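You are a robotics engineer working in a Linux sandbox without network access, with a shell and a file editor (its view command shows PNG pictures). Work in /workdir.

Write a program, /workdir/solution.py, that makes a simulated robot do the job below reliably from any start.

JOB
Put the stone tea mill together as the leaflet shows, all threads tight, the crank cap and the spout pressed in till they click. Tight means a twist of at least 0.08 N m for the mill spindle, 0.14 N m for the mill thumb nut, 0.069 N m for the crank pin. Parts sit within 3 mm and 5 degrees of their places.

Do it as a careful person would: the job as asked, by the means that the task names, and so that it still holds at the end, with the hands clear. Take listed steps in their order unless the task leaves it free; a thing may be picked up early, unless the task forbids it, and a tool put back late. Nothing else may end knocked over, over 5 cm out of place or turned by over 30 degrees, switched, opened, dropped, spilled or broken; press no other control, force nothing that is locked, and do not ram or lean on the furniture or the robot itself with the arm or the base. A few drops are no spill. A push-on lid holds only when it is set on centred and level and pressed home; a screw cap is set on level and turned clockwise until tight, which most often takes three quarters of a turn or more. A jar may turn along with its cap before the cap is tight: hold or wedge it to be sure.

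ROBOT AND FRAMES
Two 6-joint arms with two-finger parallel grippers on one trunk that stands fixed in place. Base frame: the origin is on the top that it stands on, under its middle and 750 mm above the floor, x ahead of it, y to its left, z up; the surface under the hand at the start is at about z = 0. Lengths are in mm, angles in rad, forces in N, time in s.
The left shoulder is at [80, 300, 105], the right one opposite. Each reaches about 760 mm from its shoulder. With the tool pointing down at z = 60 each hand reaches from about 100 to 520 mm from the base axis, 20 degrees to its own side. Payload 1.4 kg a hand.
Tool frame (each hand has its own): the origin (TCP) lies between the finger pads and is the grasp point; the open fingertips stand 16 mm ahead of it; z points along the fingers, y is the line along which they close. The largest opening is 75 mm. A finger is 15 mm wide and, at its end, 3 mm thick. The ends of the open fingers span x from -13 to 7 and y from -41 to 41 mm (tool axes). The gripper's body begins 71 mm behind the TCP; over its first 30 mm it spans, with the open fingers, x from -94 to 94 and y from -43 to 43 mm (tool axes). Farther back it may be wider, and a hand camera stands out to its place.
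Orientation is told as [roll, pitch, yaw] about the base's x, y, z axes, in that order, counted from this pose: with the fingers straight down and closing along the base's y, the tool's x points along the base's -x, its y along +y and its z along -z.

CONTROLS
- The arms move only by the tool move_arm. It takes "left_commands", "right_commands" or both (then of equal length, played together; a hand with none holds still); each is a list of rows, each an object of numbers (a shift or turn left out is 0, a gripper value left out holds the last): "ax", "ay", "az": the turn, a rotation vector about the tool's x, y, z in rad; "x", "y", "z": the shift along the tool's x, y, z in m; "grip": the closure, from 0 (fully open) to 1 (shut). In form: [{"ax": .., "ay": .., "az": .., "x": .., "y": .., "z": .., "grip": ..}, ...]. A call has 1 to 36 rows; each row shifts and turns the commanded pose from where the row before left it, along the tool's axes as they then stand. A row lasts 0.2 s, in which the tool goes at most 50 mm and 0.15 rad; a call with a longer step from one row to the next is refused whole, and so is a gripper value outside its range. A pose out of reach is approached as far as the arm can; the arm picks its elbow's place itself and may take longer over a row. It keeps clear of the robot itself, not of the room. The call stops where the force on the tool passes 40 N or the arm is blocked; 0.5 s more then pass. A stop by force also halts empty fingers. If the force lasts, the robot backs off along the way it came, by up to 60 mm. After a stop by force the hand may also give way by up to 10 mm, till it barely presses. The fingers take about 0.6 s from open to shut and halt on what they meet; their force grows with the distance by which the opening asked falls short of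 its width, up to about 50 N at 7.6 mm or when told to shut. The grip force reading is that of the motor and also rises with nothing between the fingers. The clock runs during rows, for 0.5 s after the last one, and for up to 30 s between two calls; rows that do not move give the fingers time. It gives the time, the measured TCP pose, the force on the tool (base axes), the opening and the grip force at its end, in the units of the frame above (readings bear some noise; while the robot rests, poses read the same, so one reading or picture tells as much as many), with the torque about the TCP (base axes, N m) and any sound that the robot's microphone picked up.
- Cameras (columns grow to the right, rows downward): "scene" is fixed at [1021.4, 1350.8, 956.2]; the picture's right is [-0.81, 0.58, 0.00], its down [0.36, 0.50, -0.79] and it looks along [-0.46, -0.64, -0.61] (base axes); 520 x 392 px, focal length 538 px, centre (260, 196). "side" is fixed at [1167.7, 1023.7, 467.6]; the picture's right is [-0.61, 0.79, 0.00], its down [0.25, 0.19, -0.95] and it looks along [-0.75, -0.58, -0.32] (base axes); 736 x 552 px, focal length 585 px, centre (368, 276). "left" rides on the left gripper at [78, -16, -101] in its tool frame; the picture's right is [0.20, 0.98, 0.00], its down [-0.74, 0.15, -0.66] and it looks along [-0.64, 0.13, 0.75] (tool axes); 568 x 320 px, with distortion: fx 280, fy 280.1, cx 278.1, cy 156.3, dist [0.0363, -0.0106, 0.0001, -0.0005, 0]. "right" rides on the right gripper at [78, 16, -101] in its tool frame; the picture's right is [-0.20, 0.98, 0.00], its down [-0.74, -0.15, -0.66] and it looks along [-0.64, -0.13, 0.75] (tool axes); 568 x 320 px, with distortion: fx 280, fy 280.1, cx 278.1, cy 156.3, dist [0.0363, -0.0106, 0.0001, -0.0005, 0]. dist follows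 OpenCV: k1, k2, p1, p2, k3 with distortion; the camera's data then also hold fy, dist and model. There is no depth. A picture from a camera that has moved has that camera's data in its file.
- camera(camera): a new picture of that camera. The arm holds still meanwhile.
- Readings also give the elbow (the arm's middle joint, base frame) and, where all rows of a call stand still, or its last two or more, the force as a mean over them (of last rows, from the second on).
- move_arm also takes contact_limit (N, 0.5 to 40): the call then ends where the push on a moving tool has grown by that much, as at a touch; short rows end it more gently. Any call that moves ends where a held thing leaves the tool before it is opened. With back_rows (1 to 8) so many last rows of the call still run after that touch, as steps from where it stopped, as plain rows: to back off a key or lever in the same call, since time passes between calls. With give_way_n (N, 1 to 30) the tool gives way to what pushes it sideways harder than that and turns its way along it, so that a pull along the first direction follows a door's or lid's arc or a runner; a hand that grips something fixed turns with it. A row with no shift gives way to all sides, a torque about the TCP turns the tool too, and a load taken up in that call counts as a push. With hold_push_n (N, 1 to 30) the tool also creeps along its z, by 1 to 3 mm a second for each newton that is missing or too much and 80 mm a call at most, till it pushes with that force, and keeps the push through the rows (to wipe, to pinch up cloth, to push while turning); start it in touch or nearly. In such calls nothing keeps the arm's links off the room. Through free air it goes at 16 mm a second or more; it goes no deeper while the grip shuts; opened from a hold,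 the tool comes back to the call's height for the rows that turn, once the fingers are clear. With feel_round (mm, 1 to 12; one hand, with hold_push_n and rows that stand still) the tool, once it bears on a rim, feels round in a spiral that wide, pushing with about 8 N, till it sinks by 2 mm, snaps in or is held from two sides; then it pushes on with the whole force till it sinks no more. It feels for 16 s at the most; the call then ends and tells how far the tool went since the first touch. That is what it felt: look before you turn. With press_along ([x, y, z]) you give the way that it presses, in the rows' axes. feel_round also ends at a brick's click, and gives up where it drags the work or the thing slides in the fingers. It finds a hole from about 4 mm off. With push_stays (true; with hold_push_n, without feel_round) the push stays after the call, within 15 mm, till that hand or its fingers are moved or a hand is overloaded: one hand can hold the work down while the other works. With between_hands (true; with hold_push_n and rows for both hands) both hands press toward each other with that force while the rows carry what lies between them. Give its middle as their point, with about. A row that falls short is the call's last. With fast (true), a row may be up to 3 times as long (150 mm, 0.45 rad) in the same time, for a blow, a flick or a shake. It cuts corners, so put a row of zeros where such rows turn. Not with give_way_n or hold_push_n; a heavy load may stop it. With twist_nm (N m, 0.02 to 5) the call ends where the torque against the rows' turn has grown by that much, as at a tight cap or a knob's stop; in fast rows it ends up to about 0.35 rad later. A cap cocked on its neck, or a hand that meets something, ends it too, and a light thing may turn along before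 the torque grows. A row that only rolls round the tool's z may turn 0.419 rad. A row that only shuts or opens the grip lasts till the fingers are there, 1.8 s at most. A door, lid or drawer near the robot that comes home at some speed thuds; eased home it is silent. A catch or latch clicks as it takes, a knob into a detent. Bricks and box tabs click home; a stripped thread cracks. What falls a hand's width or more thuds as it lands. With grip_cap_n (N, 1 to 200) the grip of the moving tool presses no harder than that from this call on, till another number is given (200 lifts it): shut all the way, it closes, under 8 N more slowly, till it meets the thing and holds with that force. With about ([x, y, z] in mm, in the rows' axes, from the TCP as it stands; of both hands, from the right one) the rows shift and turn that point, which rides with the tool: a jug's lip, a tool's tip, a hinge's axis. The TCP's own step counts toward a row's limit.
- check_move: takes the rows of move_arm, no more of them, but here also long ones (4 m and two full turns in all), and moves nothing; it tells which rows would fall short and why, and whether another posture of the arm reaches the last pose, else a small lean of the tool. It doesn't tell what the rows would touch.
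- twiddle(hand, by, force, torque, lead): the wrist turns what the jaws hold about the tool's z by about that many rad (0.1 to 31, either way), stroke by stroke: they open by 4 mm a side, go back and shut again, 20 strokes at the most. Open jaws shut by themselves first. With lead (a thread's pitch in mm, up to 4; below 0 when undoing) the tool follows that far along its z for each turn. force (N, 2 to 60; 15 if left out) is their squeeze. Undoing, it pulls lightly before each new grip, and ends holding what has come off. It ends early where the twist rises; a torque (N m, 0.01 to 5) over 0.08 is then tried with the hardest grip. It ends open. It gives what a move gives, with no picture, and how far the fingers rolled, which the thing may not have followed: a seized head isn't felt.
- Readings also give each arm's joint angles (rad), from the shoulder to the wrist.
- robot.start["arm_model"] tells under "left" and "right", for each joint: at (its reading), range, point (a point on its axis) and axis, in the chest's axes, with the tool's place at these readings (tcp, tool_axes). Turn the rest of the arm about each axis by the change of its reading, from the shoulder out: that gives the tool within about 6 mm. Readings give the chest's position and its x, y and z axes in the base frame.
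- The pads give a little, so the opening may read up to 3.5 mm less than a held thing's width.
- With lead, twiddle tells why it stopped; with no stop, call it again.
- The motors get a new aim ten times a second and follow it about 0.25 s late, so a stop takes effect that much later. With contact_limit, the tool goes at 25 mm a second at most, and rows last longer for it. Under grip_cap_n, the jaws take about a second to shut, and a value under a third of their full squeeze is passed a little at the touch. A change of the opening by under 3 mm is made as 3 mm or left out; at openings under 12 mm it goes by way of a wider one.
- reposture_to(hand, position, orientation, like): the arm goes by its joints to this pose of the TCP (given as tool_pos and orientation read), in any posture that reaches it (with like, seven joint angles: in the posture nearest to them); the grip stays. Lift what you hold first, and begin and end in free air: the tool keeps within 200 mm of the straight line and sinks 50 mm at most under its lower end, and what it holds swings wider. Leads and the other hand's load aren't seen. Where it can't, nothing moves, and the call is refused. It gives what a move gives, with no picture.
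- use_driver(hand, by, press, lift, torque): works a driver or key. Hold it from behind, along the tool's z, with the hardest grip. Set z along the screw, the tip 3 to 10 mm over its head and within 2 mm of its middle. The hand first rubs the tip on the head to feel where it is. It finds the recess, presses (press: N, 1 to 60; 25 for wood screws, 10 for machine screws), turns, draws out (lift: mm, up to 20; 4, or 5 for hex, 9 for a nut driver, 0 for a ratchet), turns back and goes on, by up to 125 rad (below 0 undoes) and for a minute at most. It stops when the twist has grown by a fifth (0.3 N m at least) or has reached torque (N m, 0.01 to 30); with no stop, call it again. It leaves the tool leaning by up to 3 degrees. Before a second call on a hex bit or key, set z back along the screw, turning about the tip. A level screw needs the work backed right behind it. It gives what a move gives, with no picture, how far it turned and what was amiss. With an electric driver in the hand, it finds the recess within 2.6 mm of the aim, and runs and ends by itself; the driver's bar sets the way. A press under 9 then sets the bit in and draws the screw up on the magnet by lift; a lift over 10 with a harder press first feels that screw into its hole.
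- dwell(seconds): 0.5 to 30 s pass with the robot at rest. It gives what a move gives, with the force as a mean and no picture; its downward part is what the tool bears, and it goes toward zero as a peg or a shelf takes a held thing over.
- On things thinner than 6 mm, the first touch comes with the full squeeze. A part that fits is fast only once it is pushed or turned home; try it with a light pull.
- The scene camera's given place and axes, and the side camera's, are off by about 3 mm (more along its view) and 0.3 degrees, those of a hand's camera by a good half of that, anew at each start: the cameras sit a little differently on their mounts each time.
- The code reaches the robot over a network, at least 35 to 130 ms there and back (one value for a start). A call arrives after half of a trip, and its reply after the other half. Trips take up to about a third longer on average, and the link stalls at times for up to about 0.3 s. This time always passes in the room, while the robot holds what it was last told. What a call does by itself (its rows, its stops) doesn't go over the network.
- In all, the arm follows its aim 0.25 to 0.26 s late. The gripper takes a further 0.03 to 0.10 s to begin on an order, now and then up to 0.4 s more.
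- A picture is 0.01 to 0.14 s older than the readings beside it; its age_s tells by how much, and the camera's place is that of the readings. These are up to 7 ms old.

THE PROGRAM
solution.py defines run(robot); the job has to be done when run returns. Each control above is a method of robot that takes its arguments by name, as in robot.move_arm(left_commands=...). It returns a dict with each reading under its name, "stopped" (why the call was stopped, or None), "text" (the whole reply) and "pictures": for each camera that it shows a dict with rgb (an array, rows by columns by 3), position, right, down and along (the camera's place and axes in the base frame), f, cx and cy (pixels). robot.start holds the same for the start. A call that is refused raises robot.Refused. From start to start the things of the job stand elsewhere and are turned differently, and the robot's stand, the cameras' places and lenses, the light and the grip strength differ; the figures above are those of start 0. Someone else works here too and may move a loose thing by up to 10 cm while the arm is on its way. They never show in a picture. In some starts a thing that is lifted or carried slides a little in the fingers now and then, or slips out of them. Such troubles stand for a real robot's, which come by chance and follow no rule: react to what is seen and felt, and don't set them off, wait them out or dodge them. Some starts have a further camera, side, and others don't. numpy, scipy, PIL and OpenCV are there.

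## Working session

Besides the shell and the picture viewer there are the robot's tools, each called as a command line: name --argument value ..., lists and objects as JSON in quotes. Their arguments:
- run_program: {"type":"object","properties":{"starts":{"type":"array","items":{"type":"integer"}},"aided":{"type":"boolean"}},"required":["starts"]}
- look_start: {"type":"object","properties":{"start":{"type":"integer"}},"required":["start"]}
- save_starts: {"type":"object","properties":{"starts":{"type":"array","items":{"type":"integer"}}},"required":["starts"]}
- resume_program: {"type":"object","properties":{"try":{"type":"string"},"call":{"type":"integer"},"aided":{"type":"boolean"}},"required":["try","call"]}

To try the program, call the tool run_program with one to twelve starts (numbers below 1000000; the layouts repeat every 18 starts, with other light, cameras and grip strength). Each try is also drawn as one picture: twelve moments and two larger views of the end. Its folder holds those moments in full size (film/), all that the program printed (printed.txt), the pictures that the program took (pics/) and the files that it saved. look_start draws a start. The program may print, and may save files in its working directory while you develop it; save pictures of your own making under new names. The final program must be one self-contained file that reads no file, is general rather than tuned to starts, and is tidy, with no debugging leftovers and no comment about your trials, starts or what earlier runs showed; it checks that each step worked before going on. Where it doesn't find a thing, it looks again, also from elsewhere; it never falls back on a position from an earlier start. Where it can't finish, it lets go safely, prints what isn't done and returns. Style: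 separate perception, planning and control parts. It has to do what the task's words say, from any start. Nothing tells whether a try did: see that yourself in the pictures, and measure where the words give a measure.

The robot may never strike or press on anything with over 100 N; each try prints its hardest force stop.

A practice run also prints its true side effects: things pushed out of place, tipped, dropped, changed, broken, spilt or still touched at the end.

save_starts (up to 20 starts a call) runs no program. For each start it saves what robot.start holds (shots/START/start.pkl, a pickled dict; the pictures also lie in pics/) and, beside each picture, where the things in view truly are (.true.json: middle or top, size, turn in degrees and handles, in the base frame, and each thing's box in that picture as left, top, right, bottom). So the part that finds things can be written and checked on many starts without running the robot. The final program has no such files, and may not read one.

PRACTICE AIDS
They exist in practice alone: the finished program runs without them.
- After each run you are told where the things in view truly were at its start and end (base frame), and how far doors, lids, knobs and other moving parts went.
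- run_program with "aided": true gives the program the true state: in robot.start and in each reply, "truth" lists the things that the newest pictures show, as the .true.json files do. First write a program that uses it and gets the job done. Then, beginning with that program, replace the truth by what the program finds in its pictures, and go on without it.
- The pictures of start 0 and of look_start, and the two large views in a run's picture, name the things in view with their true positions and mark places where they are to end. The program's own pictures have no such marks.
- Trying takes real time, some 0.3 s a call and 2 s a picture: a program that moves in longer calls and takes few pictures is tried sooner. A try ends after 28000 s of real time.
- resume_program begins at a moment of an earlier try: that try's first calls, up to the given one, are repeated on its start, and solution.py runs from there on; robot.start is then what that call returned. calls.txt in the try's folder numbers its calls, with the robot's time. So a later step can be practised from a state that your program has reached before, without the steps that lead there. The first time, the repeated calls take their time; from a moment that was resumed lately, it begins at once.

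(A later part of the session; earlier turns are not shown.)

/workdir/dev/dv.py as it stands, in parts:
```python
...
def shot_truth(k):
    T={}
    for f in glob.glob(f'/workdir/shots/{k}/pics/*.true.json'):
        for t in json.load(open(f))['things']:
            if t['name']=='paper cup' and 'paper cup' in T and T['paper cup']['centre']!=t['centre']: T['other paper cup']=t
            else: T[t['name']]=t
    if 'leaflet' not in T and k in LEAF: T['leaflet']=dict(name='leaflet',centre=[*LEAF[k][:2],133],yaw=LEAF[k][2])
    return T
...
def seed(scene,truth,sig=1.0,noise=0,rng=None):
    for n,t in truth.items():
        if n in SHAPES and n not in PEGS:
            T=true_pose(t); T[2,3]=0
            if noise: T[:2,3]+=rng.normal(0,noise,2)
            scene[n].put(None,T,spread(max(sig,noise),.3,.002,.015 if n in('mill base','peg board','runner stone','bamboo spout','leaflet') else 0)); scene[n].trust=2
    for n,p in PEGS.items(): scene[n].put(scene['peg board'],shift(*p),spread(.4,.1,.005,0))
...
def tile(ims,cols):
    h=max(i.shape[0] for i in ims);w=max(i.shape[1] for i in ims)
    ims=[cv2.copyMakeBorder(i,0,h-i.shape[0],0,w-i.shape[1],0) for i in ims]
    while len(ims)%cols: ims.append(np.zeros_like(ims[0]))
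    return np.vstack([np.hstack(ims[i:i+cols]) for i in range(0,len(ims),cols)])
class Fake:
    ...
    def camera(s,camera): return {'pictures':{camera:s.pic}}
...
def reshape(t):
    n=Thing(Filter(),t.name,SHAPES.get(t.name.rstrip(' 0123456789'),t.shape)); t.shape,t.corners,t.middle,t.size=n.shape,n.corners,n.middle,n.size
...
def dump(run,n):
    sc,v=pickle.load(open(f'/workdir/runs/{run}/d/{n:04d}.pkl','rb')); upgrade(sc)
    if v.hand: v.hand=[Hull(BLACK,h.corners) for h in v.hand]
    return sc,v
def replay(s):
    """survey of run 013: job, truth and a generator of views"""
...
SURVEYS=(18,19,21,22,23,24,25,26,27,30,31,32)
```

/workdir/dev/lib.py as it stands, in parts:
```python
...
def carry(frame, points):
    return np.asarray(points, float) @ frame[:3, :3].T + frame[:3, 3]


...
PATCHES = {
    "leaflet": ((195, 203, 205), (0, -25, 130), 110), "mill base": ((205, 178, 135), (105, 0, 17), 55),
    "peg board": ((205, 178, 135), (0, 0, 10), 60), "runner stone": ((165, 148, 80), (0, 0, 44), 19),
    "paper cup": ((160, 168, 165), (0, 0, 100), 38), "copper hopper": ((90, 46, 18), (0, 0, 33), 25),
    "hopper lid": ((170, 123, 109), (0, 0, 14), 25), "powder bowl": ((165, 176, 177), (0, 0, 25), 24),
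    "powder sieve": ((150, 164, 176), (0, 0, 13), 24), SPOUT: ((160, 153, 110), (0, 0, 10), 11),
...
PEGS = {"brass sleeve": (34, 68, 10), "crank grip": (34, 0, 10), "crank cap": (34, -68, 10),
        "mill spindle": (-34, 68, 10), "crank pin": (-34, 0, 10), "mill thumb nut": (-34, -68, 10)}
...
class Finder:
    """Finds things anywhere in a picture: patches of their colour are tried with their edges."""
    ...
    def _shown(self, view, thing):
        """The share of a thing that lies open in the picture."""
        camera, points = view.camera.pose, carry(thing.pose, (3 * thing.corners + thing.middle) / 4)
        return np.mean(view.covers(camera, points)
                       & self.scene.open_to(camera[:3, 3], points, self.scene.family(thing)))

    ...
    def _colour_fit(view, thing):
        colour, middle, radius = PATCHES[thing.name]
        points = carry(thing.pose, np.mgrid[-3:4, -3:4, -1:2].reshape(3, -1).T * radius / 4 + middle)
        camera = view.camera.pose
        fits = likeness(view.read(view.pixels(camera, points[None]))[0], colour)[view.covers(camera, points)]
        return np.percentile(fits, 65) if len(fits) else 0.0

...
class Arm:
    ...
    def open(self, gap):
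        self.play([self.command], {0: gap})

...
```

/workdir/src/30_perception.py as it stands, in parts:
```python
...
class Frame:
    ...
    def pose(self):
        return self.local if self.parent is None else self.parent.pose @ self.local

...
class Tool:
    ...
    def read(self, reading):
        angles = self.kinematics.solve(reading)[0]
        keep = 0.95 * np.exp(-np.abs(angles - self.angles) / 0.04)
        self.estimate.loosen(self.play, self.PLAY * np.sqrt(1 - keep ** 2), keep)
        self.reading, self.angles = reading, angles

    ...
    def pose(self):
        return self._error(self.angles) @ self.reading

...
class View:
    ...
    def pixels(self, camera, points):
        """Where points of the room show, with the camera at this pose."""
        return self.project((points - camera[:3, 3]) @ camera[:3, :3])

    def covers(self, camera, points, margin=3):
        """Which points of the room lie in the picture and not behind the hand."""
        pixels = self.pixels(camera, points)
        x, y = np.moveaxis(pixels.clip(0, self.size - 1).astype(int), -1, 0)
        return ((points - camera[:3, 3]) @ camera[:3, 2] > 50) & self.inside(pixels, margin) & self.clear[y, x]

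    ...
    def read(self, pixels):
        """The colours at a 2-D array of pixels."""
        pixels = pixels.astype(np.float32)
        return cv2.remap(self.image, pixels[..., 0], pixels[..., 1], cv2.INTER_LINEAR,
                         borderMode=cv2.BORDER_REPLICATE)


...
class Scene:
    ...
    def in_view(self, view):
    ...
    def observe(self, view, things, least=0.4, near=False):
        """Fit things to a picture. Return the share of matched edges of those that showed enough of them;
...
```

```bash
cd /workdir && cat src/50_control.py src/60_job.py
```

```text
# ======================================================================================================
# Control
# ======================================================================================================

class Arm:
    """One arm. Goals are true poses; the commands and readings behind them stay in here."""

    STIFFNESS = np.array([80, 80, 80, 10, 10, 10]) * 1000.0

    def __init__(self, robot, side, scene):
        self.robot, self.side = robot, side
        self.lift, self.lift_point, self.clicks = 0.0, PAD, 0
        self.reply = robot.start
        self.kinematics = Kinematics(robot.start, side)
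        self.command = self._reading()
        self.tool = Tool(scene.estimate, self.kinematics, self.command)
        self.mount, self.pictures = inverse(self.command) @ picture_pose(robot.start["pictures"][side]), 1
        self.camera = Frame(scene.estimate)
        self.camera.put(self.tool, self.mount, spread(1.5, 1.8, 0.004, 0.004))
        self.lens = View(robot.start["pictures"][side], self.camera, hand_shape(FULL_GAP))
        self.fingers = Thing(scene.estimate, "fingers", finger_shape(FULL_GAP))
        self.fingers.put(self.tool, np.eye(4), spread(0.2, 0.3, 0, 0))

    def sense(self, name):
        return np.array(self.reply[f"{self.side}_{name}"], float)

    def _reading(self):
        return pose(Rotation.from_euler("xyz", self.sense("orientation")).as_matrix() @ DOWN, self.sense("tool_pos"))

    @property
    def pose(self):
        return self.tool.pose

    @property
    def gap(self):
        return float(self.sense("finger_gap"))

    def view(self):
        picture = self.robot.camera(camera=self.side)["pictures"][self.side]
        self.pictures += 1
        self.mount = blend(self.mount, inverse(self._reading()) @ picture_pose(picture), 1 / self.pictures)
        self.tool.read(picture_pose(picture) @ inverse(self.mount))
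        return View(picture, self.camera, hand_shape(self.gap))

    def _rows(self, commands):
        rows = []
        for before, after in zip([self.command] + commands, commands):
            step = inverse(before) @ after
            values = np.r_[step[:3, 3] / 1000, turn_vector(step[:3, :3])]
            rows.append(dict(zip(("x", "y", "z", "ax", "ay", "az"), values.tolist())))
        return rows

    def attempt(self, commands, gaps=None, **options):
        """Send commanded poses, with finger openings by row number. Return why it stopped early, or None."""
        for first in range(0, len(commands), 36):
            batch = commands[first:first + 36]
            rows = self._rows(batch)
            for number, gap in (gaps or {}).items():
                if first <= number < first + 36:
                    rows[number - first]["grip"] = float(np.clip(1 - gap / FULL_GAP, 0, 1))
            self.reply = self.robot.move_arm(**{f"{self.side}_commands": rows}, **options)
            self.tool.read(self._reading())
            self.command = batch[-1]
            self.clicks += bool(re.search(r"heard:.*(click|snap)", self.reply["text"]))
            if self.reply["stopped"] or "out of reach" in self.reply["text"]:
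                self.command = self.tool.reading
                return self.reply["stopped"] or "out of reach"
        return None

    def play(self, commands, gaps=None, **options):
        why = self.attempt(commands, gaps, **options)
        if why:
            raise Trouble(f"the {self.side} arm stopped: {why}")

    def allows(self, commands):
        """Whether the robot would follow these commands all the way."""
        some = [commands[k] for k in np.unique(np.linspace(0, len(commands) - 1, 30).round().astype(int))]
        try:
            return "fall short" not in self.robot.check_move(**{f"{self.side}_commands": self._rows(some)})["text"]
        except self.robot.Refused:
            return True

    def open(self, gap):
        self.play([self.command], {0: gap})

    def close(self, force):
        self.play([self.command], {0: 0.0}, grip_cap_n=force)

    def _yield(self, angles, lift):
        """By how much the commands have to lead the joints for the hand to bear an upward force."""
        tool, points, axes = self.kinematics.forward(angles)
        return (np.cross(carry(tool, self.lift_point) - points, lift * UP) * axes).sum(1) / self.STIFFNESS

    def bearing(self, lift, point=None):
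        """Commands by which the hand, where it is, takes up a weight (below 0: presses down) at a tool point."""
        angles = self.kinematics.solve(self.command)[0] - self._yield(self.tool.angles, self.lift)
        self.lift, self.lift_point = lift, self.lift_point if point is None else point
        return straight(self.command, self.kinematics.forward(angles + self._yield(self.tool.angles, lift))[0], 8)

    def joint_path(self, stops):
        """Commands that pass the true poses, with the joints turning evenly in between."""
        angles = self.kinematics.solve(np.array([self.command] + [self.tool.reading_for(stop) for stop in stops]))[0]
        angles[1:] += [self._yield(row, self.lift) for row in angles[1:]]
        commands = []
        for a, b in zip(angles, angles[1:]):
            count = int(np.ceil(np.abs(b - a).max() / 0.14))
            while count:
                shares = np.r_[0, np.arange(count + 1) + 0.5, count + 1] / (count + 1)
                poses = [self.kinematics.forward(a + share * (b - a))[0] for share in shares]
                excess = max(max(length / 42, swing / 0.13) for length, swing in map(separation, poses, poses[1:]))
                if excess <= 1:
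                    commands += poses[1:] if np.abs(b - a).max() > 0.005 else []
                    break
                count = int(np.ceil(count * excess))
        return commands or [self.command]

    def command_for(self, goal):
        """The command that brings the hand to a true pose, if the arm lags behind it as it does now."""
        reading, wanted = self.tool.reading, self.tool.reading_for(goal)
        return pose(wanted[:3, :3] @ reading[:3, :3].T @ self.command[:3, :3],
                    self.command[:3, 3] + wanted[:3, 3] - reading[:3, 3])

    def go(self, goal, step=20.0, **options):
        """Move straight to a pose."""
        self.play(straight(self.command, self.command_for(goal), step), **options)

    def slide(self, offset, step=10.0, **options):
        self.play(straight(self.command, shift(*offset) @ self.command, step), **options)

    def settle(self, goal, point, across, along, tries=3):
        """Nudge the hand until a point of the tool is where it would be at the goal."""
        for _ in range(tries):
            miss = carry(goal, point) - carry(self.pose, point)
            if np.hypot(*miss[:2]) < across and abs(miss[2]) < along:
                break
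            self.slide(miss * (1, 1, abs(miss[2]) > along))
# ======================================================================================================
# The job
# ======================================================================================================

class Job:
    GOOD = 0.5
    SLIDE = np.array([2.0, 0.15, 2.5, 0.004, 0.04, 0.004])

    def __init__(self, robot):
        self.robot, self.scene = robot, Scene()
        self.arms = [Arm(robot, side, self.scene) for side in ("left", "right")]
        self.planner = Planner(self.scene, self.arms)
        self.mill, self.runner, self.crank = (self.scene[name] for name in ("mill base", "runner stone", "crank"))
        self.active = None

    # ---- looking -------------------------------------------------------------------------------------

    def calibrate(self, arm, view):
        """Fit the open fingers, which tells where the camera sits on the hand."""
        hand, view.hand, arm.fingers.shape = view.hand, None, finger_shape(arm.gap)
        self.scene.observe(view, [arm.fingers], 0.55)
        view.hand = hand

    def guesses(self, thing):
        """Allow for a slight chance move of a thing, and list the larger ones that it may have made."""
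        if isinstance(thing.parent, Tool):
            thing.loosen(0.08 * self.SLIDE, shift(*PAD))
            return [partial(thing.loosen, self.SLIDE, shift(*PAD), np.r_[0, 0, 0, 0, swing, 0])
                    for swing in (0, 0.1, -0.1, 0.2, -0.2, 0.3, -0.3)]
        if thing is self.crank:
            self.runner.loosen(spread(0, 0, 0, 0.02))
            return [partial(self.runner.loosen, spread(0, 0, 0, 0.05), None, np.r_[0, 0, 0, 0, 0, swing])
                    for swing in (0.1, -0.1, 0.22, -0.22, 0.34, -0.34)]
        thing.loosen(spread(0.5, 0.03, 0, 0.005 * (thing.name in TURNED)))
        return [partial(thing.loosen, spread(3.5, 0.1, 0, 0.03 * (thing.name in TURNED)))]

    def look(self, arm, *needed):
        """Take a picture and fit all that it shows; the needed things have to be found in it."""
        view = arm.view()
        guesses = {thing: self.guesses(thing) for thing in needed}
        self.scene.observe(view, [thing for thing in self.scene.in_view(view)
                                  if thing not in needed and not thing.rides_on(arm.tool)], self.GOOD)
        for thing in needed:
            held = thing.parent is arm.tool
            if self.scene.choose(view, thing, guesses[thing], 0.45) < (0.25 if held else 0.45):
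                raise Trouble(f"the {thing.name} isn't where it was")
        return view

    def inspect(self, thing, *needed):
        """Look at a thing from a place that shows it well."""
        arm, tool, _ = self.planner.viewpoint(carry(thing.pose, thing.corners), 0, 1.5, self.active)
        self.travel(arm, tool, FULL_GAP)
        return self.look(arm, thing, *needed)

    # ---- moving about --------------------------------------------------------------------------------

    def travel(self, arm, goal, gap=None):
        if self.active not in (None, arm):
            self.park()
        self.active = arm
        for stops in itertools.islice(self.planner.room(arm).route(goal, max(gap or 0, arm.gap)), 5):
            commands = arm.joint_path(stops)
            if arm.allows(commands):
                return arm.play(commands, {} if gap is None else {0: gap})
        raise Trouble(f"the {arm.side} arm has no clear way")

    def park(self):
        if self.active:
            self.travel(self.active, rest_pose(self.active))
        self.active = None

    def reach_for(self, arm, thing, grasp, gap):
        """Bring the open hand round a thing; grasp is the tool's pose in the thing's frame."""
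        self.travel(arm, self.planner.room(arm).backed(thing.pose @ grasp, 70), gap)
        self.calibrate(arm, self.look(arm, thing))
        arm.go(thing.pose @ grasp @ shift(z=-26))
        self.look(arm, thing)
        arm.go(thing.pose @ grasp @ shift(z=-6))
        arm.go(thing.pose @ grasp)
        arm.settle(thing.pose @ grasp, PAD, 1.3, 1.3, 2)

    def let_go(self, arm, gap):
        if arm.lift:
            arm.play(arm.bearing(0.0))
        arm.tool.load = 0.0
        arm.open(gap)
        arm.go(self.planner.room(arm).backed(arm.pose, 50), 15)

    # ---- carrying ------------------------------------------------------------------------------------

    def pick(self, step, arm, grasp):
        thing = self.scene[step.name]
        self.reach_for(arm, thing, grasp, opening(step))
        arm.close(step.force)
        if abs(arm.gap + 1 - step.width) > 4:
            raise Trouble(f"the fingers missed the {thing.name}")
        support, turned = thing.parent, thing.name in TURNED
        thing.hand_to(arm.tool, spread(0.4, 0.3, 0.01, 0))
        askew = np.arcsin(grasp[2, 1])
        thing.loosen(np.array([0, 1.5, 0, 0.01 + abs(askew) / 2, 0, 0.01]), shift(*PAD), np.r_[0, 0, 0, -askew / 2, 0, 0])
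        thing.loosen(spread(0, 0, 0, 0.02 * turned))
        if support:
            support.loosen(spread(1.5, 0, 0, 0.02))
        arm.tool.load = step.weight / 6
        start, taut = arm.pose, arm.bearing(step.weight, carry(thing.local, (0, 0, thing.middle[2])))
        arm.play(taut + straight(taut[-1], shift(z=16) @ taut[-1], 4))
        arm.go(shift(z=30) @ start)
        self.look(arm, thing)

    def put_down(self, step, arm, stop):
        """Leave the held part on the table."""
        thing = self.scene[step.name]
        self.travel(arm, shift(z=30) @ stop @ inverse(thing.local))
        self.look(arm, thing)
        arm.go(shift(z=8) @ stop @ inverse(thing.local))
        arm.slide((-3 - thing.pose[2, 3]) * UP, 4)
        thing.put(None, upright(*thing.pose[:2, 3], 0, yaw_of(thing.pose)),
                  spread(2.5, 0.3, 0.002, 0.03 * (thing.name in TURNED)))
        self.let_go(arm, release(step))

    def set_on(self, step, arm, landing):
        """Lower the held part onto its seat. Where it stops at the mouth, probe to either side."""
        thing, host = self.scene[step.name], self.scene[step.host]

        def goal(height, aside=0.0):
            tool = shift(z=height) @ self.planner.seat(step) @ landing @ inverse(thing.local)
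            return shift(*aside * unit(tool[:3, 0] * (1, 1, 0))) @ tool

        def line_up(tool, tolerance):
            arm.go(tool)
            arm.settle(tool, thing.local[:3, 3], tolerance, 2.5)

        def height():
            return (thing.pose - self.planner.seat(step) @ landing)[2, 3]

        self.travel(arm, goal(step.clear))
        self.look(arm, thing, self.mill, *[host] * (host is self.crank))
        if step.clear > step.mouth + 20:
            line_up(goal(step.clear - 4), 2.0)
        for aside in (0, 0, 1.5, -1.5, 3, -3):
            line_up(goal(step.mouth + 6), 1.5)
            self.look(arm, thing, *[host] * (host is self.crank))
            line_up(goal(step.mouth + 3, aside), 0.7)
            arm.slide((step.mouth - 8 - height()) * UP, 3)
            if height() < step.mouth - 2.2:
                break
        else:
            raise Trouble(f"the {thing.name} doesn't go on the {host.name}")
        arm.slide((step.rest - 4 - height()) * UP, 6)
        thing.hand_to(host, spread(0.7, 1.5, 0.015, 0.01 * (thing.name in TURNED)))
        self.let_go(arm, release(step))

    def misfit(self, step):
        """How far a part lies beside its seat and above it, and how much it tilts."""
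        here = inverse(self.planner.seat(step)) @ self.scene[step.name].pose
        return np.hypot(*here[:2, 3]), here[2, 3], tilt_of(here)

    def bring(self, step):
        """Take a part to its seat, by way of the table where no single grasp serves."""
        thing = self.scene[step.name]
        for _ in range(3):
            transfer = self.planner.transfer(step)
            arm = transfer.arm
            self.pick(step, arm, transfer.grasp)
            landing = self.planner.landing(step, arm) if transfer.stop is None else None
            if landing is not None:
                self.set_on(step, arm, landing)
                if tilt_of(landing) > 0.05:
                    thing.put(thing.parent, shift(*step.seat), np.array([1.5, 1.5, 1.5, 0.05, 0.02, 0.04]))
                return self.look(arm, thing)
            self.put_down(step, arm, self.planner.put_aside(step, arm) if transfer.stop is None else transfer.stop)
        raise Trouble(f"the {thing.name} doesn't get to its place")

    # ---- turning and pressing ------------------------------------------------------------------------

    @staticmethod
    def arc(arm, place, grasp, start, end, angle=0.14):
        """Commands that swing the hand round the upright axis through a place."""
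        lag = (arm.command - arm.tool.reading)[2, 3]
        azimuths = np.linspace(start, end, 2 + int(abs(end - start) / angle))[1:]
        return [shift(z=lag) @ arm.tool.reading_for(upright(*place, azimuth) @ grasp) for azimuth in azimuths]

    def screw(self, step):
        thing = self.scene[step.name]
        arm, lean, low, high = self.planner.strokes(step)
        gap, grasp = step.width + 18, hold(step.tip, lean)

        def tool(azimuth):
            return upright(*thing.pose[:3, 3], azimuth) @ grasp

        def azimuth():
            return low + wrap(yaw_of(arm.pose @ inverse(grasp)) - low + 0.5) - 0.5

        self.reach_for(arm, thing, inverse(thing.pose) @ tool((low + high) / 2), gap)
        start, firm = (low + high) / 2, 0
        for count in range(45):
            end = max(low, start - 0.45) if firm else low
            arm.close(step.force)
            why = arm.attempt([arm.command] + self.arc(arm, thing.pose[:3, 3], grasp, start, end),
                              **({} if firm else dict(twist_nm=0.12)))
            twist, turned = arm.sense("ft_torque")[2], start - azimuth()
            firm = firm + 1 if why or twist > 0.13 else 0
            if not firm:
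                thing.nominal = shift(z=-0.9 * turned / (2 * np.pi)) @ thing.nominal
            if count % 4 == 0 or firm:
                thing.loosen(spread(0.3, 0.5, 0.005, 0))
                self.look(arm, *[self.crank] * (thing.parent is self.crank))
            if firm >= 3:
                return self.let_go(arm, release(step))
            arm.open(gap)
            start = min(high, azimuth() + 0.45) if firm else high
            arm.play(straight(arm.command, arm.command_for(tool(azimuth())))
                     + self.arc(arm, thing.pose[:3, 3], grasp, azimuth(), start, 0.25), fast=True)
            arm.settle(tool(start), PAD, 2.2, 1.5, 1)
        raise Trouble(f"the {thing.name} doesn't get tight")

    def crank_miss(self):
        return wrap(yaw_of(self.mill.pose) - yaw_of(self.runner.pose))

    def align(self, step):
        """Turn the runner by its hub until the crank points away from the spout."""
        for _ in range(6):
            self.inspect(self.crank)
            miss = self.crank_miss()
            if abs(miss) < 2.5 * DEG:
                return
            arm, lean, low, high = self.planner.strokes(step)
            swing, middle, grasp = np.clip(miss, low - high, high - low), (low + high) / 2, hold(step.tip, lean)
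            start, place = np.clip(middle, low - min(swing, 0), high - max(swing, 0)), self.runner.pose[:3, 3]
            self.reach_for(arm, self.runner, inverse(self.runner.pose) @ upright(*place, middle) @ grasp, opening(step))
            arm.play([arm.command] + self.arc(arm, place, grasp, middle, start))
            arm.close(45)
            arm.play(self.arc(arm, place, grasp, start, start + swing))
            arm.open(opening(step))
            arm.play(self.arc(arm, place, grasp, start + swing, middle))
            self.runner.loosen(spread(0.3, 0.2, 0.003, 0.05), twist=np.r_[0, 0, 0, 0, 0, 0.93 * swing])
            self.let_go(arm, opening(step))
        raise Trouble("the crank doesn't turn")

    def press(self, step):
        """Push a part home with the shut fingertips, harder and harder until it clicks."""
        thing = self.scene[step.name]
        arm, tool = self.planner.poke(step)
        tool = inverse(self.planner.seat(step)) @ tool
        self.travel(arm, self.planner.room(arm).backed(shift(z=20) @ self.planner.seat(step) @ tool, 25), 0.0)
        self.look(arm, thing)
        arm.go(shift(z=14) @ self.planner.seat(step) @ tool)
        arm.settle(shift(z=14) @ self.planner.seat(step) @ tool, TIP, 1.0, 3)
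        arm.go(self.planner.seat(step) @ tool, 5)
        clicks = arm.clicks
        for force in range(4, 37, 4):
            if arm.attempt(arm.bearing(-force, TIP)) or arm.clicks > clicks:
                break
        arm.play(arm.bearing(0.0))
        arm.slide(20 * UP)
        arm.go(self.planner.room(arm).backed(arm.pose, 30))
        if arm.clicks == clicks:
            raise Trouble(f"the {thing.name} doesn't click")

    # ---- the steps -----------------------------------------------------------------------------------

    def fit(self, step):
        self.bring(step)
        if step.finish:
            getattr(self, step.finish)(step)

    def rise(self):
        for arm in self.arms:
            arm.play(straight(arm.command, rest_pose(arm)))
```

```bash
cd /workdir && cat solution.py; cat dev/harness.py dev/mock.py dev/dv.py dev/ed.py; cat tmp/m1.py tmp/m2.py tmp/d2.py tmp/d3.py
```

```text
import sys; sys.path.insert(0,'/workdir/dev')
from harness import *
def run(robot):
    job=fresh(robot); job.rise(); k=start_number()%18
    record_survey(job)
    if k in (0,1,7,8,12,14): tolerant(job,range(12))
    else: ghosts(job); tolerant(job,[9,10,11])
    try: job.park()
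    except Trouble as e: print(e)
"""dev harness: logging, overlays, state saving around lib.Job"""
from dv import *
import lib,traceback,copy
class Spy:
    def __init__(s,r,n=0): s.r=r; s.start=r.start; s.Refused=r.Refused; s.truth={}; s.n=n; s.t=r.start['t']; s.note(r.start)
    def note(s,rep):
        s.t=rep.get('t',s.t)
        for t in rep.get('truth') or []: s.truth[t['name']]=t
    def __getattr__(s,n):
        f=getattr(s.r,n)
        def call(**kw):
            s.n+=1; rep=f(**kw); s.note(rep)
            if n=='check_move' and 'fall short' in rep['text']: log('   CHECK',rep['text'][:300].replace('\n',' | '))
            return rep
        return call
LOG=None; G={}
def log(*a,show=False):
    global LOG
    if LOG is None: LOG=open('log.txt','a')
    print(*a,file=LOG,flush=True)
    if show: print(*a)
def caller(depth=2):
    names=[f.name for f in traceback.extract_stack()[:-depth] if f.filename.endswith('lib.py') and f.name not in('play','attempt','fit','run')]
    return '.'.join(names[-2:])
def f1(v,n=1): return '('+','.join('%.*f'%(n,x) for x in v)+')'
_attempt=Arm.attempt
def attempt(a,commands,gaps=None,**o):
    why=_attempt(a,commands,gaps,**o); r=a.reply; job=G['job']; lag=a.tool.reading[:3,3]-commands[-1][:3,3]
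    extra=[l for l in r['text'].split('\n') if not re.match(r'(t|left_[\w ]+|right_[\w ]+|chest \w+):|(left|right) joints allow',l) and l.strip()]
    rel=''
    st=G.get('step')
    if st and job.scene[st.name].known and job.scene[st.host].known:
        th=job.scene[st.name]; D=inverse(job.planner.seat(st))@th.pose
        if th.parent is a.tool and np.abs(D[:2,3]).max()<20: rel=' rel'+f1(D[:3,3])+f1(D[:2,2]/DEG)
    log('%4d %6.1f %s %-20s n%-2d p%s lag%s F%s Tz%.2f g%.1f/%.0f%s %s %s'%(a.robot.n,r['t'],a.side[0],caller(),len(commands),f1(a.pose[:3,3],0),f1(lag),f1(a.sense('ft_force'),0),a.sense('ft_torque')[2],a.gap,a.sense('gripper_force'),rel,why or '',' | '.join(extra)[:260]))
    return why
Arm.attempt=attempt
_observe=Scene.observe
def observe(sc,view,things,least=.4):
    t0=time.process_time(); P={t:t.pose for t in things}; C=view.camera.pose
    sh=_observe(sc,view,things,least); job=G['job']; n=job.robot.n
    if things and things[0].name=='fingers':
        if sh and min(sh.values())<.55: log('        fingers',short(sh))
        return sh
    moved=' '.join('%s%s'%(t.name.split()[-1],f1((t.pose-P[t])[:3,3])) for t in things if np.abs((t.pose-P[t])[:3,3]).max()>1.5)
    log('%4d        look %-16s cam%s %s %s cpu%.1f'%(n,caller(),f1((view.camera.pose-C)[:3,3]),short(sh),moved,time.process_time()-t0))
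    G['last']=(n,view,things)
    if G.get('draw',True):
        os.makedirs('v',exist_ok=True)
        cv2.imwrite(f'v/{n:04d}.jpg',overlay(sc,view,things,label=f'{n} {caller()}'))
    if G.get('dump',True):
        os.makedirs('d',exist_ok=True); pickle.dump((sc,view),open(f'd/{n:04d}.pkl','wb'))
    return sh
Scene.observe=observe
def start_number(): return int(re.search(r'start(\d+)',os.getcwd()).group(1))
def save(job,name):
    r=job.robot; job.robot=None; reps=[a.reply for a in job.arms]
    for a in job.arms: a.robot=None; a.reply={k:v for k,v in a.reply.items() if k!='pictures'}
    pickle.dump((r.n,job),open(f'{name}.state','wb'))
    job.robot=r
    for a,rep in zip(job.arms,reps): a.robot=r; a.reply=rep
    log('SAVED',name,'call',r.n,'t',r.t)
def load(robot,path):
    n,job=pickle.load(open(path,'rb')); job.robot=Spy(robot,n)
    for a in job.arms: a.robot=job.robot
    for t in job.scene.things.values(): reshape(t)
    G['job']=job; return job
def fresh(robot,seeded=True):
    job=G['job']=Job(Spy(robot))
    if seeded: seed(job.scene,shot_truth(start_number()%18),2.0)
    return job
def report(job,st):
    th=job.scene[st.name]; D=inverse(job.mill.pose)@th.pose; t=job.robot.truth.get(st.name)
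    log('DONE %s call %d t %.0f in mill %s tilt %.1f yaw %.0f misfit %s | truth %s'%(st.name,job.robot.n,job.robot.t,f1(D[:3,3]),tilt_of(D)/DEG,yaw_of(D)/DEG,f1(np.array(job.misfit(st))*(1,1,1/DEG)),t and (t['centre'],t['tilt'],t['yaw'])),show=True)
def steps(job,which):
    for k in which:
        st=G['step']=STEPS[k]; log('=====',k,st.name)
        try: job.fit(st)
        except Trouble as e:
            log('TROUBLE',st.name,e,'call',job.robot.n,show=True); save(job,'trouble'); return False
        report(job,st); save(job,f's{k}')
    return True
def record_survey(job,count=11):
    """greedy survey without fitting; saves what is needed to replay it"""
    rec=[]; pts=table_points(job.arms); seen=np.zeros(len(pts)); r=job.robot
    def keep(rep): return {k:v for k,v in rep.items() if k not in('pictures','truth')}
    rec.append(('scene',None,r.camera(camera='scene')['pictures']['scene']))
    for i in range(count):
        arm,tool,shown=job.planner.viewpoint(pts,seen,.5,job.active); seen=np.maximum(seen,shown)
        try: job.travel(arm,tool,FULL_GAP)
        except Trouble as e: log('survey',e); continue
        rec.append((arm.side,keep(arm.reply),r.camera(camera=arm.side)['pictures'][arm.side]))
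    pickle.dump((r.start,rec,r.truth),open('survey.pkl','wb')); log('SURVEY t',r.t,'seen %.2f'%seen.mean(),show=True)
    job.inspect(job.mill)
def ghosts(job):
    init=Room.__init__
    def more(room,scene,*a,**k):
        init(room,scene,*a,**k); M=job.mill.pose
        for n,p in(('runner stone',(0,0,100)),('crank',(0,0,100)),('copper hopper',(0,0,131)),('hopper lid',(0,0,174)),('crank grip',(-80.6,0,136)),('crank cap',(-80.6,0,180))):
            t=scene[n]; T=M@shift(*p); room.solids.append((t.shape,inverse(T),carry(T,t.middle),t.size))
    Room.__init__=more
def tolerant(job,which):
    bad=set()
    for k in which:
        st=STEPS[k]
        if st.host in bad: bad.add(st.name); continue
        try:
            if steps(job,[k]): continue
        except Exception: log(traceback.format_exc()[-600:],show=True)
        bad.add(st.name)
        if k<3: return
        a=job.active; th=job.scene[st.name]
        try:
            job.let_go(a,FULL_GAP if st.width>30 else 45)
            if th.parent is a.tool: th.hand_to(None,np.zeros(6))
        except Trouble as e: log('let go',e,show=True); return
_travel=Job.travel
def travel(job,arm,goal,gap=None):
    try: return _travel(job,arm,goal,gap)
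    except Trouble as e:
        if 'clear way' in str(e):
            room=job.planner.room(arm); g=max(gap or 0,arm.gap); job.noway=goal
            log('  NO WAY',arm.side,f1(arm.pose[:3,3],0),'->',f1(goal[:3,3],0),room.judge(np.array([arm.pose,goal]),g,True),'routes',len(list(room.route(goal,g))))
        raise
Job.travel=travel
"""crude offline stand-in for the robot: perfect following, rendered models, rule-based contacts"""
from dv import *
BY={s.name:s for s in STEPS}
object.__setattr__(BY['runner stone'],'weight',0.)
class Mock:
    class Refused(Exception): pass
    def __init__(s,k,seed_=0,events=None):
        s.rng=np.random.default_rng(seed_); s.st=pickle.load(open(f'/workdir/shots/{k}/start.pkl','rb')); s.t=0.; s.n=0; s.events=events or (lambda m:None)
        s.sc=Scene(); seed(s.sc,shot_truth(k)); s.P={t.name:t.pose for t in s.sc.known if t.name!='crank'}
        s.on={n:'peg board' for n in PEGS}; s.left={}; s.done=set(); s.heard=''
        s.start=s.st; s.A={d:Arm(s,d,s.sc) for d in('left','right')}; s.rays={}
        for a in s.A.values():
            e=s.sc.estimate; e.mean[a.tool.joints]=s.rng.normal(0,1,12)*np.r_[[.02]*6,[.01]*3,0,0,0]; e.mean[a.tool.stand]=s.rng.normal(0,1,6)*spread(3,3,.004,.004)
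            a.g=75.; a.held=None; a.tz=0; a.cmd=a.command; a.mnt=a.mount@nudge(s.rng.normal(0,1,6)*spread(1,1,.003,.003))
        s.start=dict(s.st); s.start['pictures']={n:s.picture(n) for n in s.st['pictures']}
    def bodies(s): return [(SHAPES[n],P) for n,P in s.P.items()]+[(SHAPES['crank'],s.P['runner stone'])]
    def pose(s,n): return s.P['runner stone' if n=='crank' else n]
    def picture(s,name):
        p=dict(s.st['pictures'][name]); B=s.bodies()
        if name not in s.rays:
            v=View(p,None); s.rays[name]=v.rays(np.mgrid[:v.size[1],:v.size[0]][::-1].reshape(2,-1).T)
        if name in s.A:
            a=s.A[name]; C=a.pose@a.mnt; R=a.tool.reading@a.mount; B=B+[(finger_shape(a.g),a.pose)]
            p.update(position=R[:3,3],right=R[:3,0],down=R[:3,1],along=R[:3,2])
        else: C=picture_pose(p)
        col=cast(B,C[:3,3],s.rays[name]@C[:3,:3].T)[1].reshape(p['rgb'].shape)
        p['rgb']=(cv2.GaussianBlur(col,(0,0),.6)+s.rng.normal(0,2,col.shape)).clip(0,255).astype(np.uint8); return p
    def reply(s,stopped=None,**k):
        r=dict(t=s.t,stopped=stopped,text=s.heard,**k); s.heard=''
        for d,a in s.A.items():
            T=a.tool.reading
            r.update({f'{d}_tool_pos':T[:3,3].copy(),f'{d}_orientation':Rotation.from_matrix(T[:3,:3]@DOWN).as_euler('xyz'),f'{d}_finger_gap':a.g,f'{d}_ft_torque':[0,0,a.tz],f'{d}_ft_force':[0,0,0],f'{d}_gripper_force':0})
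        return r
    def camera(s,camera): s.n+=1; s.t+=.1; return s.reply(pictures={camera:s.picture(camera)})
    def check_move(s,**k): s.n+=1; return s.reply()
    def move(s,n,T):
        D=T@inverse(s.P[n]); s.P[n]=T
        for m,h in s.on.items():
            if h==n or h=='crank' and n=='runner stone': s.move(m,D@s.P[m])
    def seat(s,n): st=BY[n]; return s.pose(st.host)@shift(*st.seat)
    def floor(s,n,T):
        """height at which part n stops at this place, and its support"""
        if n in BY:
            st=BY[n]; S=s.seat(n); d=np.linalg.norm((T-S)[:2,3]); was=s.P[n][2,3]-S[2,3]
            if d<2.0+2*(n==SPOUT) or d<8 and 0<=was+1<st.mouth: return S[2,3]+(s.left.get(n,st.rest)),st.host
            if d<st.width/2+3 and was>0: return S[2,3]+st.mouth,None
        if n in PEGS and np.linalg.norm((T-s.P['peg board']@shift(*PEGS[n]))[:2,3])<4: return 10,'peg board'
        return 0,None
    def drop(s,a):
        n,a.held=a.held,None; z,h=s.floor(n,s.P[n]); xy=s.P[n][:2,3]; yaw=yaw_of(s.P[n])
        if h and h!='peg board':
            xy=s.seat(n)[:2,3]
            if n==SPOUT: yaw=yaw_of(s.seat(n))
        if h: s.on[n]=h
        elif z>0: xy=xy+s.rng.normal(0,1,2)*30+(150,0); z=0
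        s.move(n,upright(*xy,z,yaw))
    def move_arm(s,**k):
        s.n+=1; d='left' if 'left_commands' in k else 'right'; a=s.A[d]; rows=k[d+'_commands']; s.t+=.6; s.events(s)
        assert 1<=len(rows)<=36
        for r in rows:
            v=np.array([r.get(c,0) for c in('x','y','z','ax','ay','az')])*np.r_[[1000]*3,1,1,1]; f=3 if k.get('fast') else 1
            assert np.linalg.norm(v[:3])<=50*f and np.linalg.norm(v[3:])<=.15*f,('step too long',v)
            a.cmd=a.cmd@nudge(v); s.t+=.2; q,m=a.kinematics.solve(a.cmd)
            if min(m,a.kinematics.margin(q))<0 and not a.tool.reading is None and a.lift==0 and min(m,a.kinematics.margin(q))<-.15: s.heard='out of reach'; a.cmd=a.tool.reading; return s.reply()
            a.tool.read(a.cmd); T=a.pose; a.tz=.04
            if a.held:
                n=a.held; N=T@a.rel; st=BY.get(n); z,h=s.floor(n,N)
                if st and st.finish=='screw' and h==st.host and N[2,3]<z+3 and a.seated:
                    s.left[n]=s.left.get(n,st.rest)+wrap(yaw_of(N)-yaw_of(s.P[n]))/2/np.pi*3; N=upright(*s.seat(n)[:2,3],s.seat(n)[2,3]+max(s.left[n],0),yaw_of(N)); s.move(n,N); a.rel=inverse(T)@N
                    if s.left[n]<=0:
                        s.left[n]=0; a.tz=.25; s.done.add(n)
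                        if 'twist_nm' in k: a.cmd=a.tool.reading; return s.reply('twist')
                else:
                    if N[2,3]<z: up=shift(z=z-N[2,3]); a.tool.read(up@a.cmd); N=up@N
                    s.move(n,N)
            elif a.g<5:
                tip=carry(T,TIP)
                for n,top,r_ in(('crank cap',16,10),(SPOUT,12,40)):
                    P=s.P[n]; near=np.linalg.norm((P[:3,3]-tip)[:2])<r_ or getattr(a,'poking',None)==n
                    if near and tip[2]<P[2,3]+top:
                        if getattr(a,'poking',None)!=n: a.poking=n; a.poke=a.cmd
                        a.tool.read(a.poke)
                        if P[2,3]+top-tip[2]>20 and n not in s.done and s.on.get(n)==BY[n].host: s.done.add(n); s.left[n]=0; s.move(n,shift(z=-2)@P); s.heard='heard: click'
                    elif getattr(a,'poking',None)==n: a.poking=None
            if 'grip' in r:
                g=75*(1-r['grip'])
                if a.held and g>a.g: s.drop(a)
                if not a.held:
                    a.g,g0=g,a.g
                    for n,P in s.P.items():
                        if n in BY and g<BY[n].width<g0+2:
                            l=carry(inverse(P),carry(T,PAD)); st=BY[n]
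                            if (abs(l[1])<8 and abs(l[0])<(33 if n==SPOUT else 8)) and abs(l[2]-st.tip-11)<10:
                                a.held=n; a.g=st.width-1; a.seated=s.on.pop(n,None)==st.host
                                y=T[:3,1]; a.rel=inverse(T)@shift(*(y*((carry(T,PAD)-P[:3,3])@y)*(1,1,0)*(not a.seated)))@P
        return s.reply()
    def verdict(s):
        out=[]
        for st in STEPS:
            D=inverse(s.seat(st.name))@s.P[st.name]
            if np.linalg.norm(D[:3,3])>3 or st.finish in('screw','press') and st.name not in s.done: out.append(st.name)
        return out,round(wrap(yaw_of(s.P['runner stone'])-yaw_of(s.P['mill base']))/DEG,1),round(s.t)
"""dev helpers around lib"""
import sys,pickle,glob,json,time,re,os
from lib import *
np.set_printoptions(precision=2,suppress=True,linewidth=170)
def nat(s): return [int(t) if t.isdigit() else t for t in re.split(r'(\d+)',s)]
HEIGHT={'mill base':110,'peg board':20,'mill spindle':59.3,'brass sleeve':40,'runner stone':46,'mill thumb nut':17,'crank pin':65,'crank grip':44,'crank cap':16,'copper hopper':50,'hopper lid':33,'powder bowl':34,'powder sieve':18,'bamboo spout':18,'paper cup':146,'other paper cup':146,'leaflet':265}
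def true_pose(t):
    T=upright(*t['centre'],np.radians(t['yaw']))@shift(z=-HEIGHT[t['name']]/2)
    return T@shift({'mill base':-40,'runner stone':22.5}.get(t['name'],0))
def shot_truth(k):
    T={}
    for f in glob.glob(f'/workdir/shots/{k}/pics/*.true.json'):
        for t in json.load(open(f))['things']:
            if t['name']=='paper cup' and 'paper cup' in T and T['paper cup']['centre']!=t['centre']: T['other paper cup']=t
            else: T[t['name']]=t
    if 'leaflet' not in T and k in LEAF: T['leaflet']=dict(name='leaflet',centre=[*LEAF[k][:2],133],yaw=LEAF[k][2])
    return T
LEAF={0:(-59,641,89),3:(-22,643,89),4:(-96,640,90),5:(-107,679,89),6:(-106,712,89),7:(704,-436,-91),9:(-96,640,90),14:(42,628,94)}
def seed(scene,truth,sig=1.0,noise=0,rng=None):
    for n,t in truth.items():
        if n in SHAPES and n not in PEGS:
            T=true_pose(t); T[2,3]=0
            if noise: T[:2,3]+=rng.normal(0,noise,2)
            scene[n].put(None,T,spread(max(sig,noise),.3,.002,.015 if n in('mill base','peg board','runner stone','bamboo spout','leaflet') else 0)); scene[n].trust=2
    for n,p in PEGS.items(): scene[n].put(scene['peg board'],shift(*p),spread(.4,.1,.005,0))
def overlay(scene,view,things=None,scale=2,label='',gamma=.8,crop=None):
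    things=things or [t for t in scene.things.values() if t.known]
    im=cv2.resize((255*(view.rgb[:,:,::-1]/255.)**gamma).astype(np.uint8),None,fx=scale,fy=scale,interpolation=cv2.INTER_CUBIC)
    for t,e in scene.edges(view,things).items():
        if len(e)==0: continue
        m,c=e.measure(view,.45)
        for u,ok in zip(e.pixels,(c>0)&(np.abs(m)<.9)):
            cv2.circle(im,tuple(np.round(((u+.5)*scale-.5)*16).astype(int).tolist()),13,(0,255,0) if ok else (0,0,255),-1,cv2.LINE_AA,4)
    if crop: im=im[int(crop[1]*scale):int(crop[3]*scale),int(crop[0]*scale):int(crop[2]*scale)].copy()
    cv2.putText(im,label,(4,16),0,.5,(0,255,255),1); return im
def tile(ims,cols):
    h=max(i.shape[0] for i in ims);w=max(i.shape[1] for i in ims)
    ims=[cv2.copyMakeBorder(i,0,h-i.shape[0],0,w-i.shape[1],0) for i in ims]
    while len(ims)%cols: ims.append(np.zeros_like(ims[0]))
    return np.vstack([np.hstack(ims[i:i+cols]) for i in range(0,len(ims),cols)])
class Fake:
    def __init__(s,k): s.start=pickle.load(open(f'/workdir/shots/{k}/start.pkl','rb'))
    def camera(s,camera): return {'pictures':{camera:s.pic}}
def short(sh): return ' '.join('%s=%.2f'%(t.name.split()[-1],v) for t,v in sh.items())
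def dpose(A,B):
    D=inverse(A)@B; return np.r_[D[:3,3],turn_vector(D[:3,:3])/DEG]
def reshape(t):
    n=Thing(Filter(),t.name,SHAPES.get(t.name.rstrip(' 0123456789'),t.shape)); t.shape,t.corners,t.middle,t.size=n.shape,n.corners,n.middle,n.size
def upgrade(sc):
    for n in SHAPES:
        if n not in sc.things:
            sc.things[n]=Thing(sc.estimate,n,SHAPES[n])
            if n=='crank': sc[n].put(sc['runner stone'],np.eye(4),np.zeros(6))
    for t in sc.things.values(): reshape(t)
def dump(run,n):
    sc,v=pickle.load(open(f'/workdir/runs/{run}/d/{n:04d}.pkl','rb')); upgrade(sc)
    if v.hand: v.hand=[Hull(BLACK,h.corners) for h in v.hand]
    return sc,v
def replay(s):
    """survey of run 013: job, truth and a generator of views"""
    st,rec,truth=pickle.load(open(f'/workdir/runs/013_start{s}/survey.pkl','rb'))
    r=Fake(s%18); r.start=st; job=Job(r)
    def views():
        for side,rep,p in rec:
            if side=='scene':
                cam=Frame(job.scene.estimate); cam.put(None,picture_pose(p),spread(3,5,.005,.005)); yield side,View(p,cam)
            else:
                a=job.arms[side=='right']; a.reply=rep; r.pic=p; yield side,a.view()
    return job,truth,views()
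SURVEYS=(18,19,21,22,23,24,25,26,27,30,31,32)
"""tiny editing helpers"""
class File:
    def __init__(s,p): s.p='/workdir/'+p; s.t=open(s.p).read()
    def rep(s,a,b,n=1):
        assert s.t.count(a)>=1,('missing',a[:70]); assert n==0 or s.t.count(a)==n,('count',s.t.count(a),a[:70]); s.t=s.t.replace(a,b); return s
    def between(s,a,b,new):
        i=s.t.index(a); j=s.t.index(b,i+len(a)) if b else len(s.t); s.t=s.t[:i]+new+s.t[j:]; return s
    def save(s): open(s.p,'w').write(s.t)
import sys; sys.path.insert(0,'/workdir/dev')
from harness import *
from mock import Mock
k=int(sys.argv[1]); d=f'/workdir/tmp/mock_start{k}'; os.system(f'rm -rf {d}'); os.makedirs(d); os.chdir(d); G['dump']=False
m=Mock(k); job=fresh(m); job.rise(); t0=time.time()
steps(job,range(12)); print(m.verdict(),time.time()-t0)
import sys; sys.path.insert(0,'/workdir/dev'); sys.path.insert(0,'/workdir')
from harness import *
from mock import Mock
import solution
k=int(sys.argv[1]); d=f'/workdir/tmp/mock_start{k}'; os.system(f'rm -rf {d}'); os.makedirs(d); os.chdir(d); G['dump']=False
m=Mock(k); t0=time.time(); solution.run(m); print(m.verdict(),time.time()-t0)
import sys; sys.path.insert(0,'/workdir/dev')
from dv import *
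def error(t,TR):
    names=[n for n in TR if n.endswith('cup')] if t.name.endswith('cup') else [t.name]*(t.name in TR)
    return min([separation(true_pose(TR[n])@upright(yaw=0 if t.name in TURNED else yaw_of(t.pose)-np.radians(TR[n]['yaw'])),t.pose) for n in names] or [(999,9)])
def status(F,TR,names=None):
    line=''
    for n in names or PATCHES:
        t=F.scene[n]
        if n in PEGS and not names: continue
        if t.lost: line+=' %s:-'%n.split()[-1][:5]; continue
        e=error(t,TR); line+=' %s:%s%.2f%s'%(n.split()[-1][:5],'?!'[t.trust-1],F.scores.get(t,0),'' if e[0]<30 and e[1]<.2 else ' WRONG(%.0f,%.0f,%.0f)'%(*t.pose[:2,3],e[1]/DEG))
    return line
if __name__=='__main__':
  for s in map(int,sys.argv[1:]) if sys.argv[1:] else SURVEYS:
    job,truth,views=replay(s); TR=shot_truth(s%18); F=Finder(job.scene,[(0,0),(60,300),(60,-300)]); t0=time.process_time(); last=''; ims=[]
    for i,(side,v) in enumerate(views):
        F.scan(v); line=status(F,TR); ims.append(overlay(job.scene,v,job.scene.found,1,f'{s} {i}'))
        if line!=last: print('%d %2d %s%s'%(s,i,side[0],line))
        last=line
    print('   cpu %.0f'%(time.process_time()-t0),flush=True)
    cv2.imwrite(f'tmp/sv{s}.jpg',tile(ims,3)); cv2.imwrite(f'tmp/gap{s}.png',cv2.resize(np.vstack([F.dark/(F.sightings+.01),F.flaws(F.CELLS.reshape(-1,3)).reshape(F.dark.shape)*4]).clip(0,1)*255,None,fx=1.5,fy=1.5))
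import sys; sys.path.insert(0,'/workdir/dev'); sys.path.insert(0,'/workdir/tmp')
from dv import *
from d2 import error
# per thing: was it matched where it is shown, with which parts of the score; and the best false score
_adopt=Finder._adopt; REC=[]
def adopt(F,v,t,fr):
    F.last=(0,0,0); s=_adopt(F,v,t,fr); e=error(t,TR); REC.append((e[0]<25 and e[1]<.15,s,F.last,e)); return s
Finder._adopt=adopt
names=sys.argv[1].split(','); out={n:[] for n in names}
for s in map(int,sys.argv[2:]) if sys.argv[2:] else SURVEYS:
    job,truth,views=replay(s); TR=shot_truth(s%18); sc=job.scene; F=Finder(sc,[(0,0),(60,300),(60,-300)]); seed(sc,TR,1.)
    for i,(side,v) in enumerate(views):
        sc.observe(v,[t for t in sc.in_view(v) if t.name not in PEGS],.5)
        for n in names:
            t=[x for x in sc.things.values() if n in x.name][0]; shown=min(F._shown(v,x) for x in sc.family(t) if x.size>25); scale=v.focal[0]/np.linalg.norm(t.pose[:3,3]-v.camera.pose[:3,3])
            if shown<.8 and i%3: continue
            st=sc.state; t.trust=0; REC.clear(); F._matches(v,t,None); sc.state=st
            good=max([r for r in REC if r[0]],key=lambda r:r[1],default=(0,-1,(0,0,0))); bad=max([r for r in REC if not r[0]],key=lambda r:r[1],default=(0,0,0,(0,0)))
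            out[n].append((s,i,shown,scale,good[1],*good[2],bad[1],bad[3][0]))
for n,R in out.items():
    R=np.array(R)
    for label,m in(('scene',R[:,1]==0),('far',(R[:,1]>0)&(R[:,3]<.5)),('near',(R[:,1]>0)&(R[:,3]>=.5))):
        S=R[m&(R[:,2]>=.8)]; ok=S[S[:,4]>=0]
        if len(ok): print('%-7s %-5s n%-3d missed %s score%s share%s riders%s colour%s'%(n,label,len(S),[(int(a),int(b)) for a,b in S[S[:,4]<0,:2]],*[np.percentile(ok[:,k],(0,20,50)) for k in(4,5,6,7)]))
    print('   false',[(int(r[0]),int(r[1]),round(float(r[8]),2),int(r[9]),round(float(r[4]),2)) for r in R[np.argsort(-R[:,8])[:6]]])
```

```bash
cd /workdir && cat > tmp/d4.py <<'E'
import sys; sys.path.insert(0,'/workdir/dev'); sys.path.insert(0,'/workdir/tmp')
from dv import *
# crops of a few things in survey views + colour samples
names=['copper hopper','runner stone','mill base']; crops={n:[] for n in names}; S={n:[] for n in PATCHES}
for s in SURVEYS:
    job,truth,views=replay(s); TR=shot_truth(s%18); sc=job.scene; F=Finder(sc,[(0,0),(60,300),(60,-300)]); seed(sc,TR,1.)
    for i,(side,v) in enumerate(views):
        sc.observe(v,[t for t in sc.in_view(v) if t.name not in PEGS],.5)
        cam=v.camera.pose
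        for n in PATCHES:
            t=sc[n]
            if not t.known or t.lost or F._shown(v,t)<.85: continue
            colour,middle,radius=PATCHES[n]
            pts=carry(t.pose,np.mgrid[-3:4,-3:4,-1:2].reshape(3,-1).T*radius/4+middle)
            c=v.read(v.pixels(cam,pts[None]))[0][v.covers(cam,pts)]
            S[n].append((s,i,c))
            if n in crops:
                u=v.pixels(cam,carry(t.pose,middle)); r=int(2.2*radius*v.focal[0]/np.linalg.norm(t.pose[:3,3]-cam[:3,3]))+3
                im=cv2.getRectSubPix(np.ascontiguousarray(v.rgb[:,:,::-1]),(2*r,2*r),tuple(map(float,u))); im=cv2.resize(im,(110,110),interpolation=cv2.INTER_CUBIC)
                cv2.putText(im,'%d.%d %.2f'%(s,i,F._colour_fit(v,t)),(2,12),0,.38,(0,255,255),1); crops[n].append(im)
pickle.dump(S,open('tmp/coloursS.pkl','wb'))
cv2.imwrite('tmp/crops.jpg',np.vstack([tile(crops[n][:48],12) for n in names]))
E
OMP_NUM_THREADS=1 timeout 560 python3 tmp/d4.py
```

```text
(no output)
```

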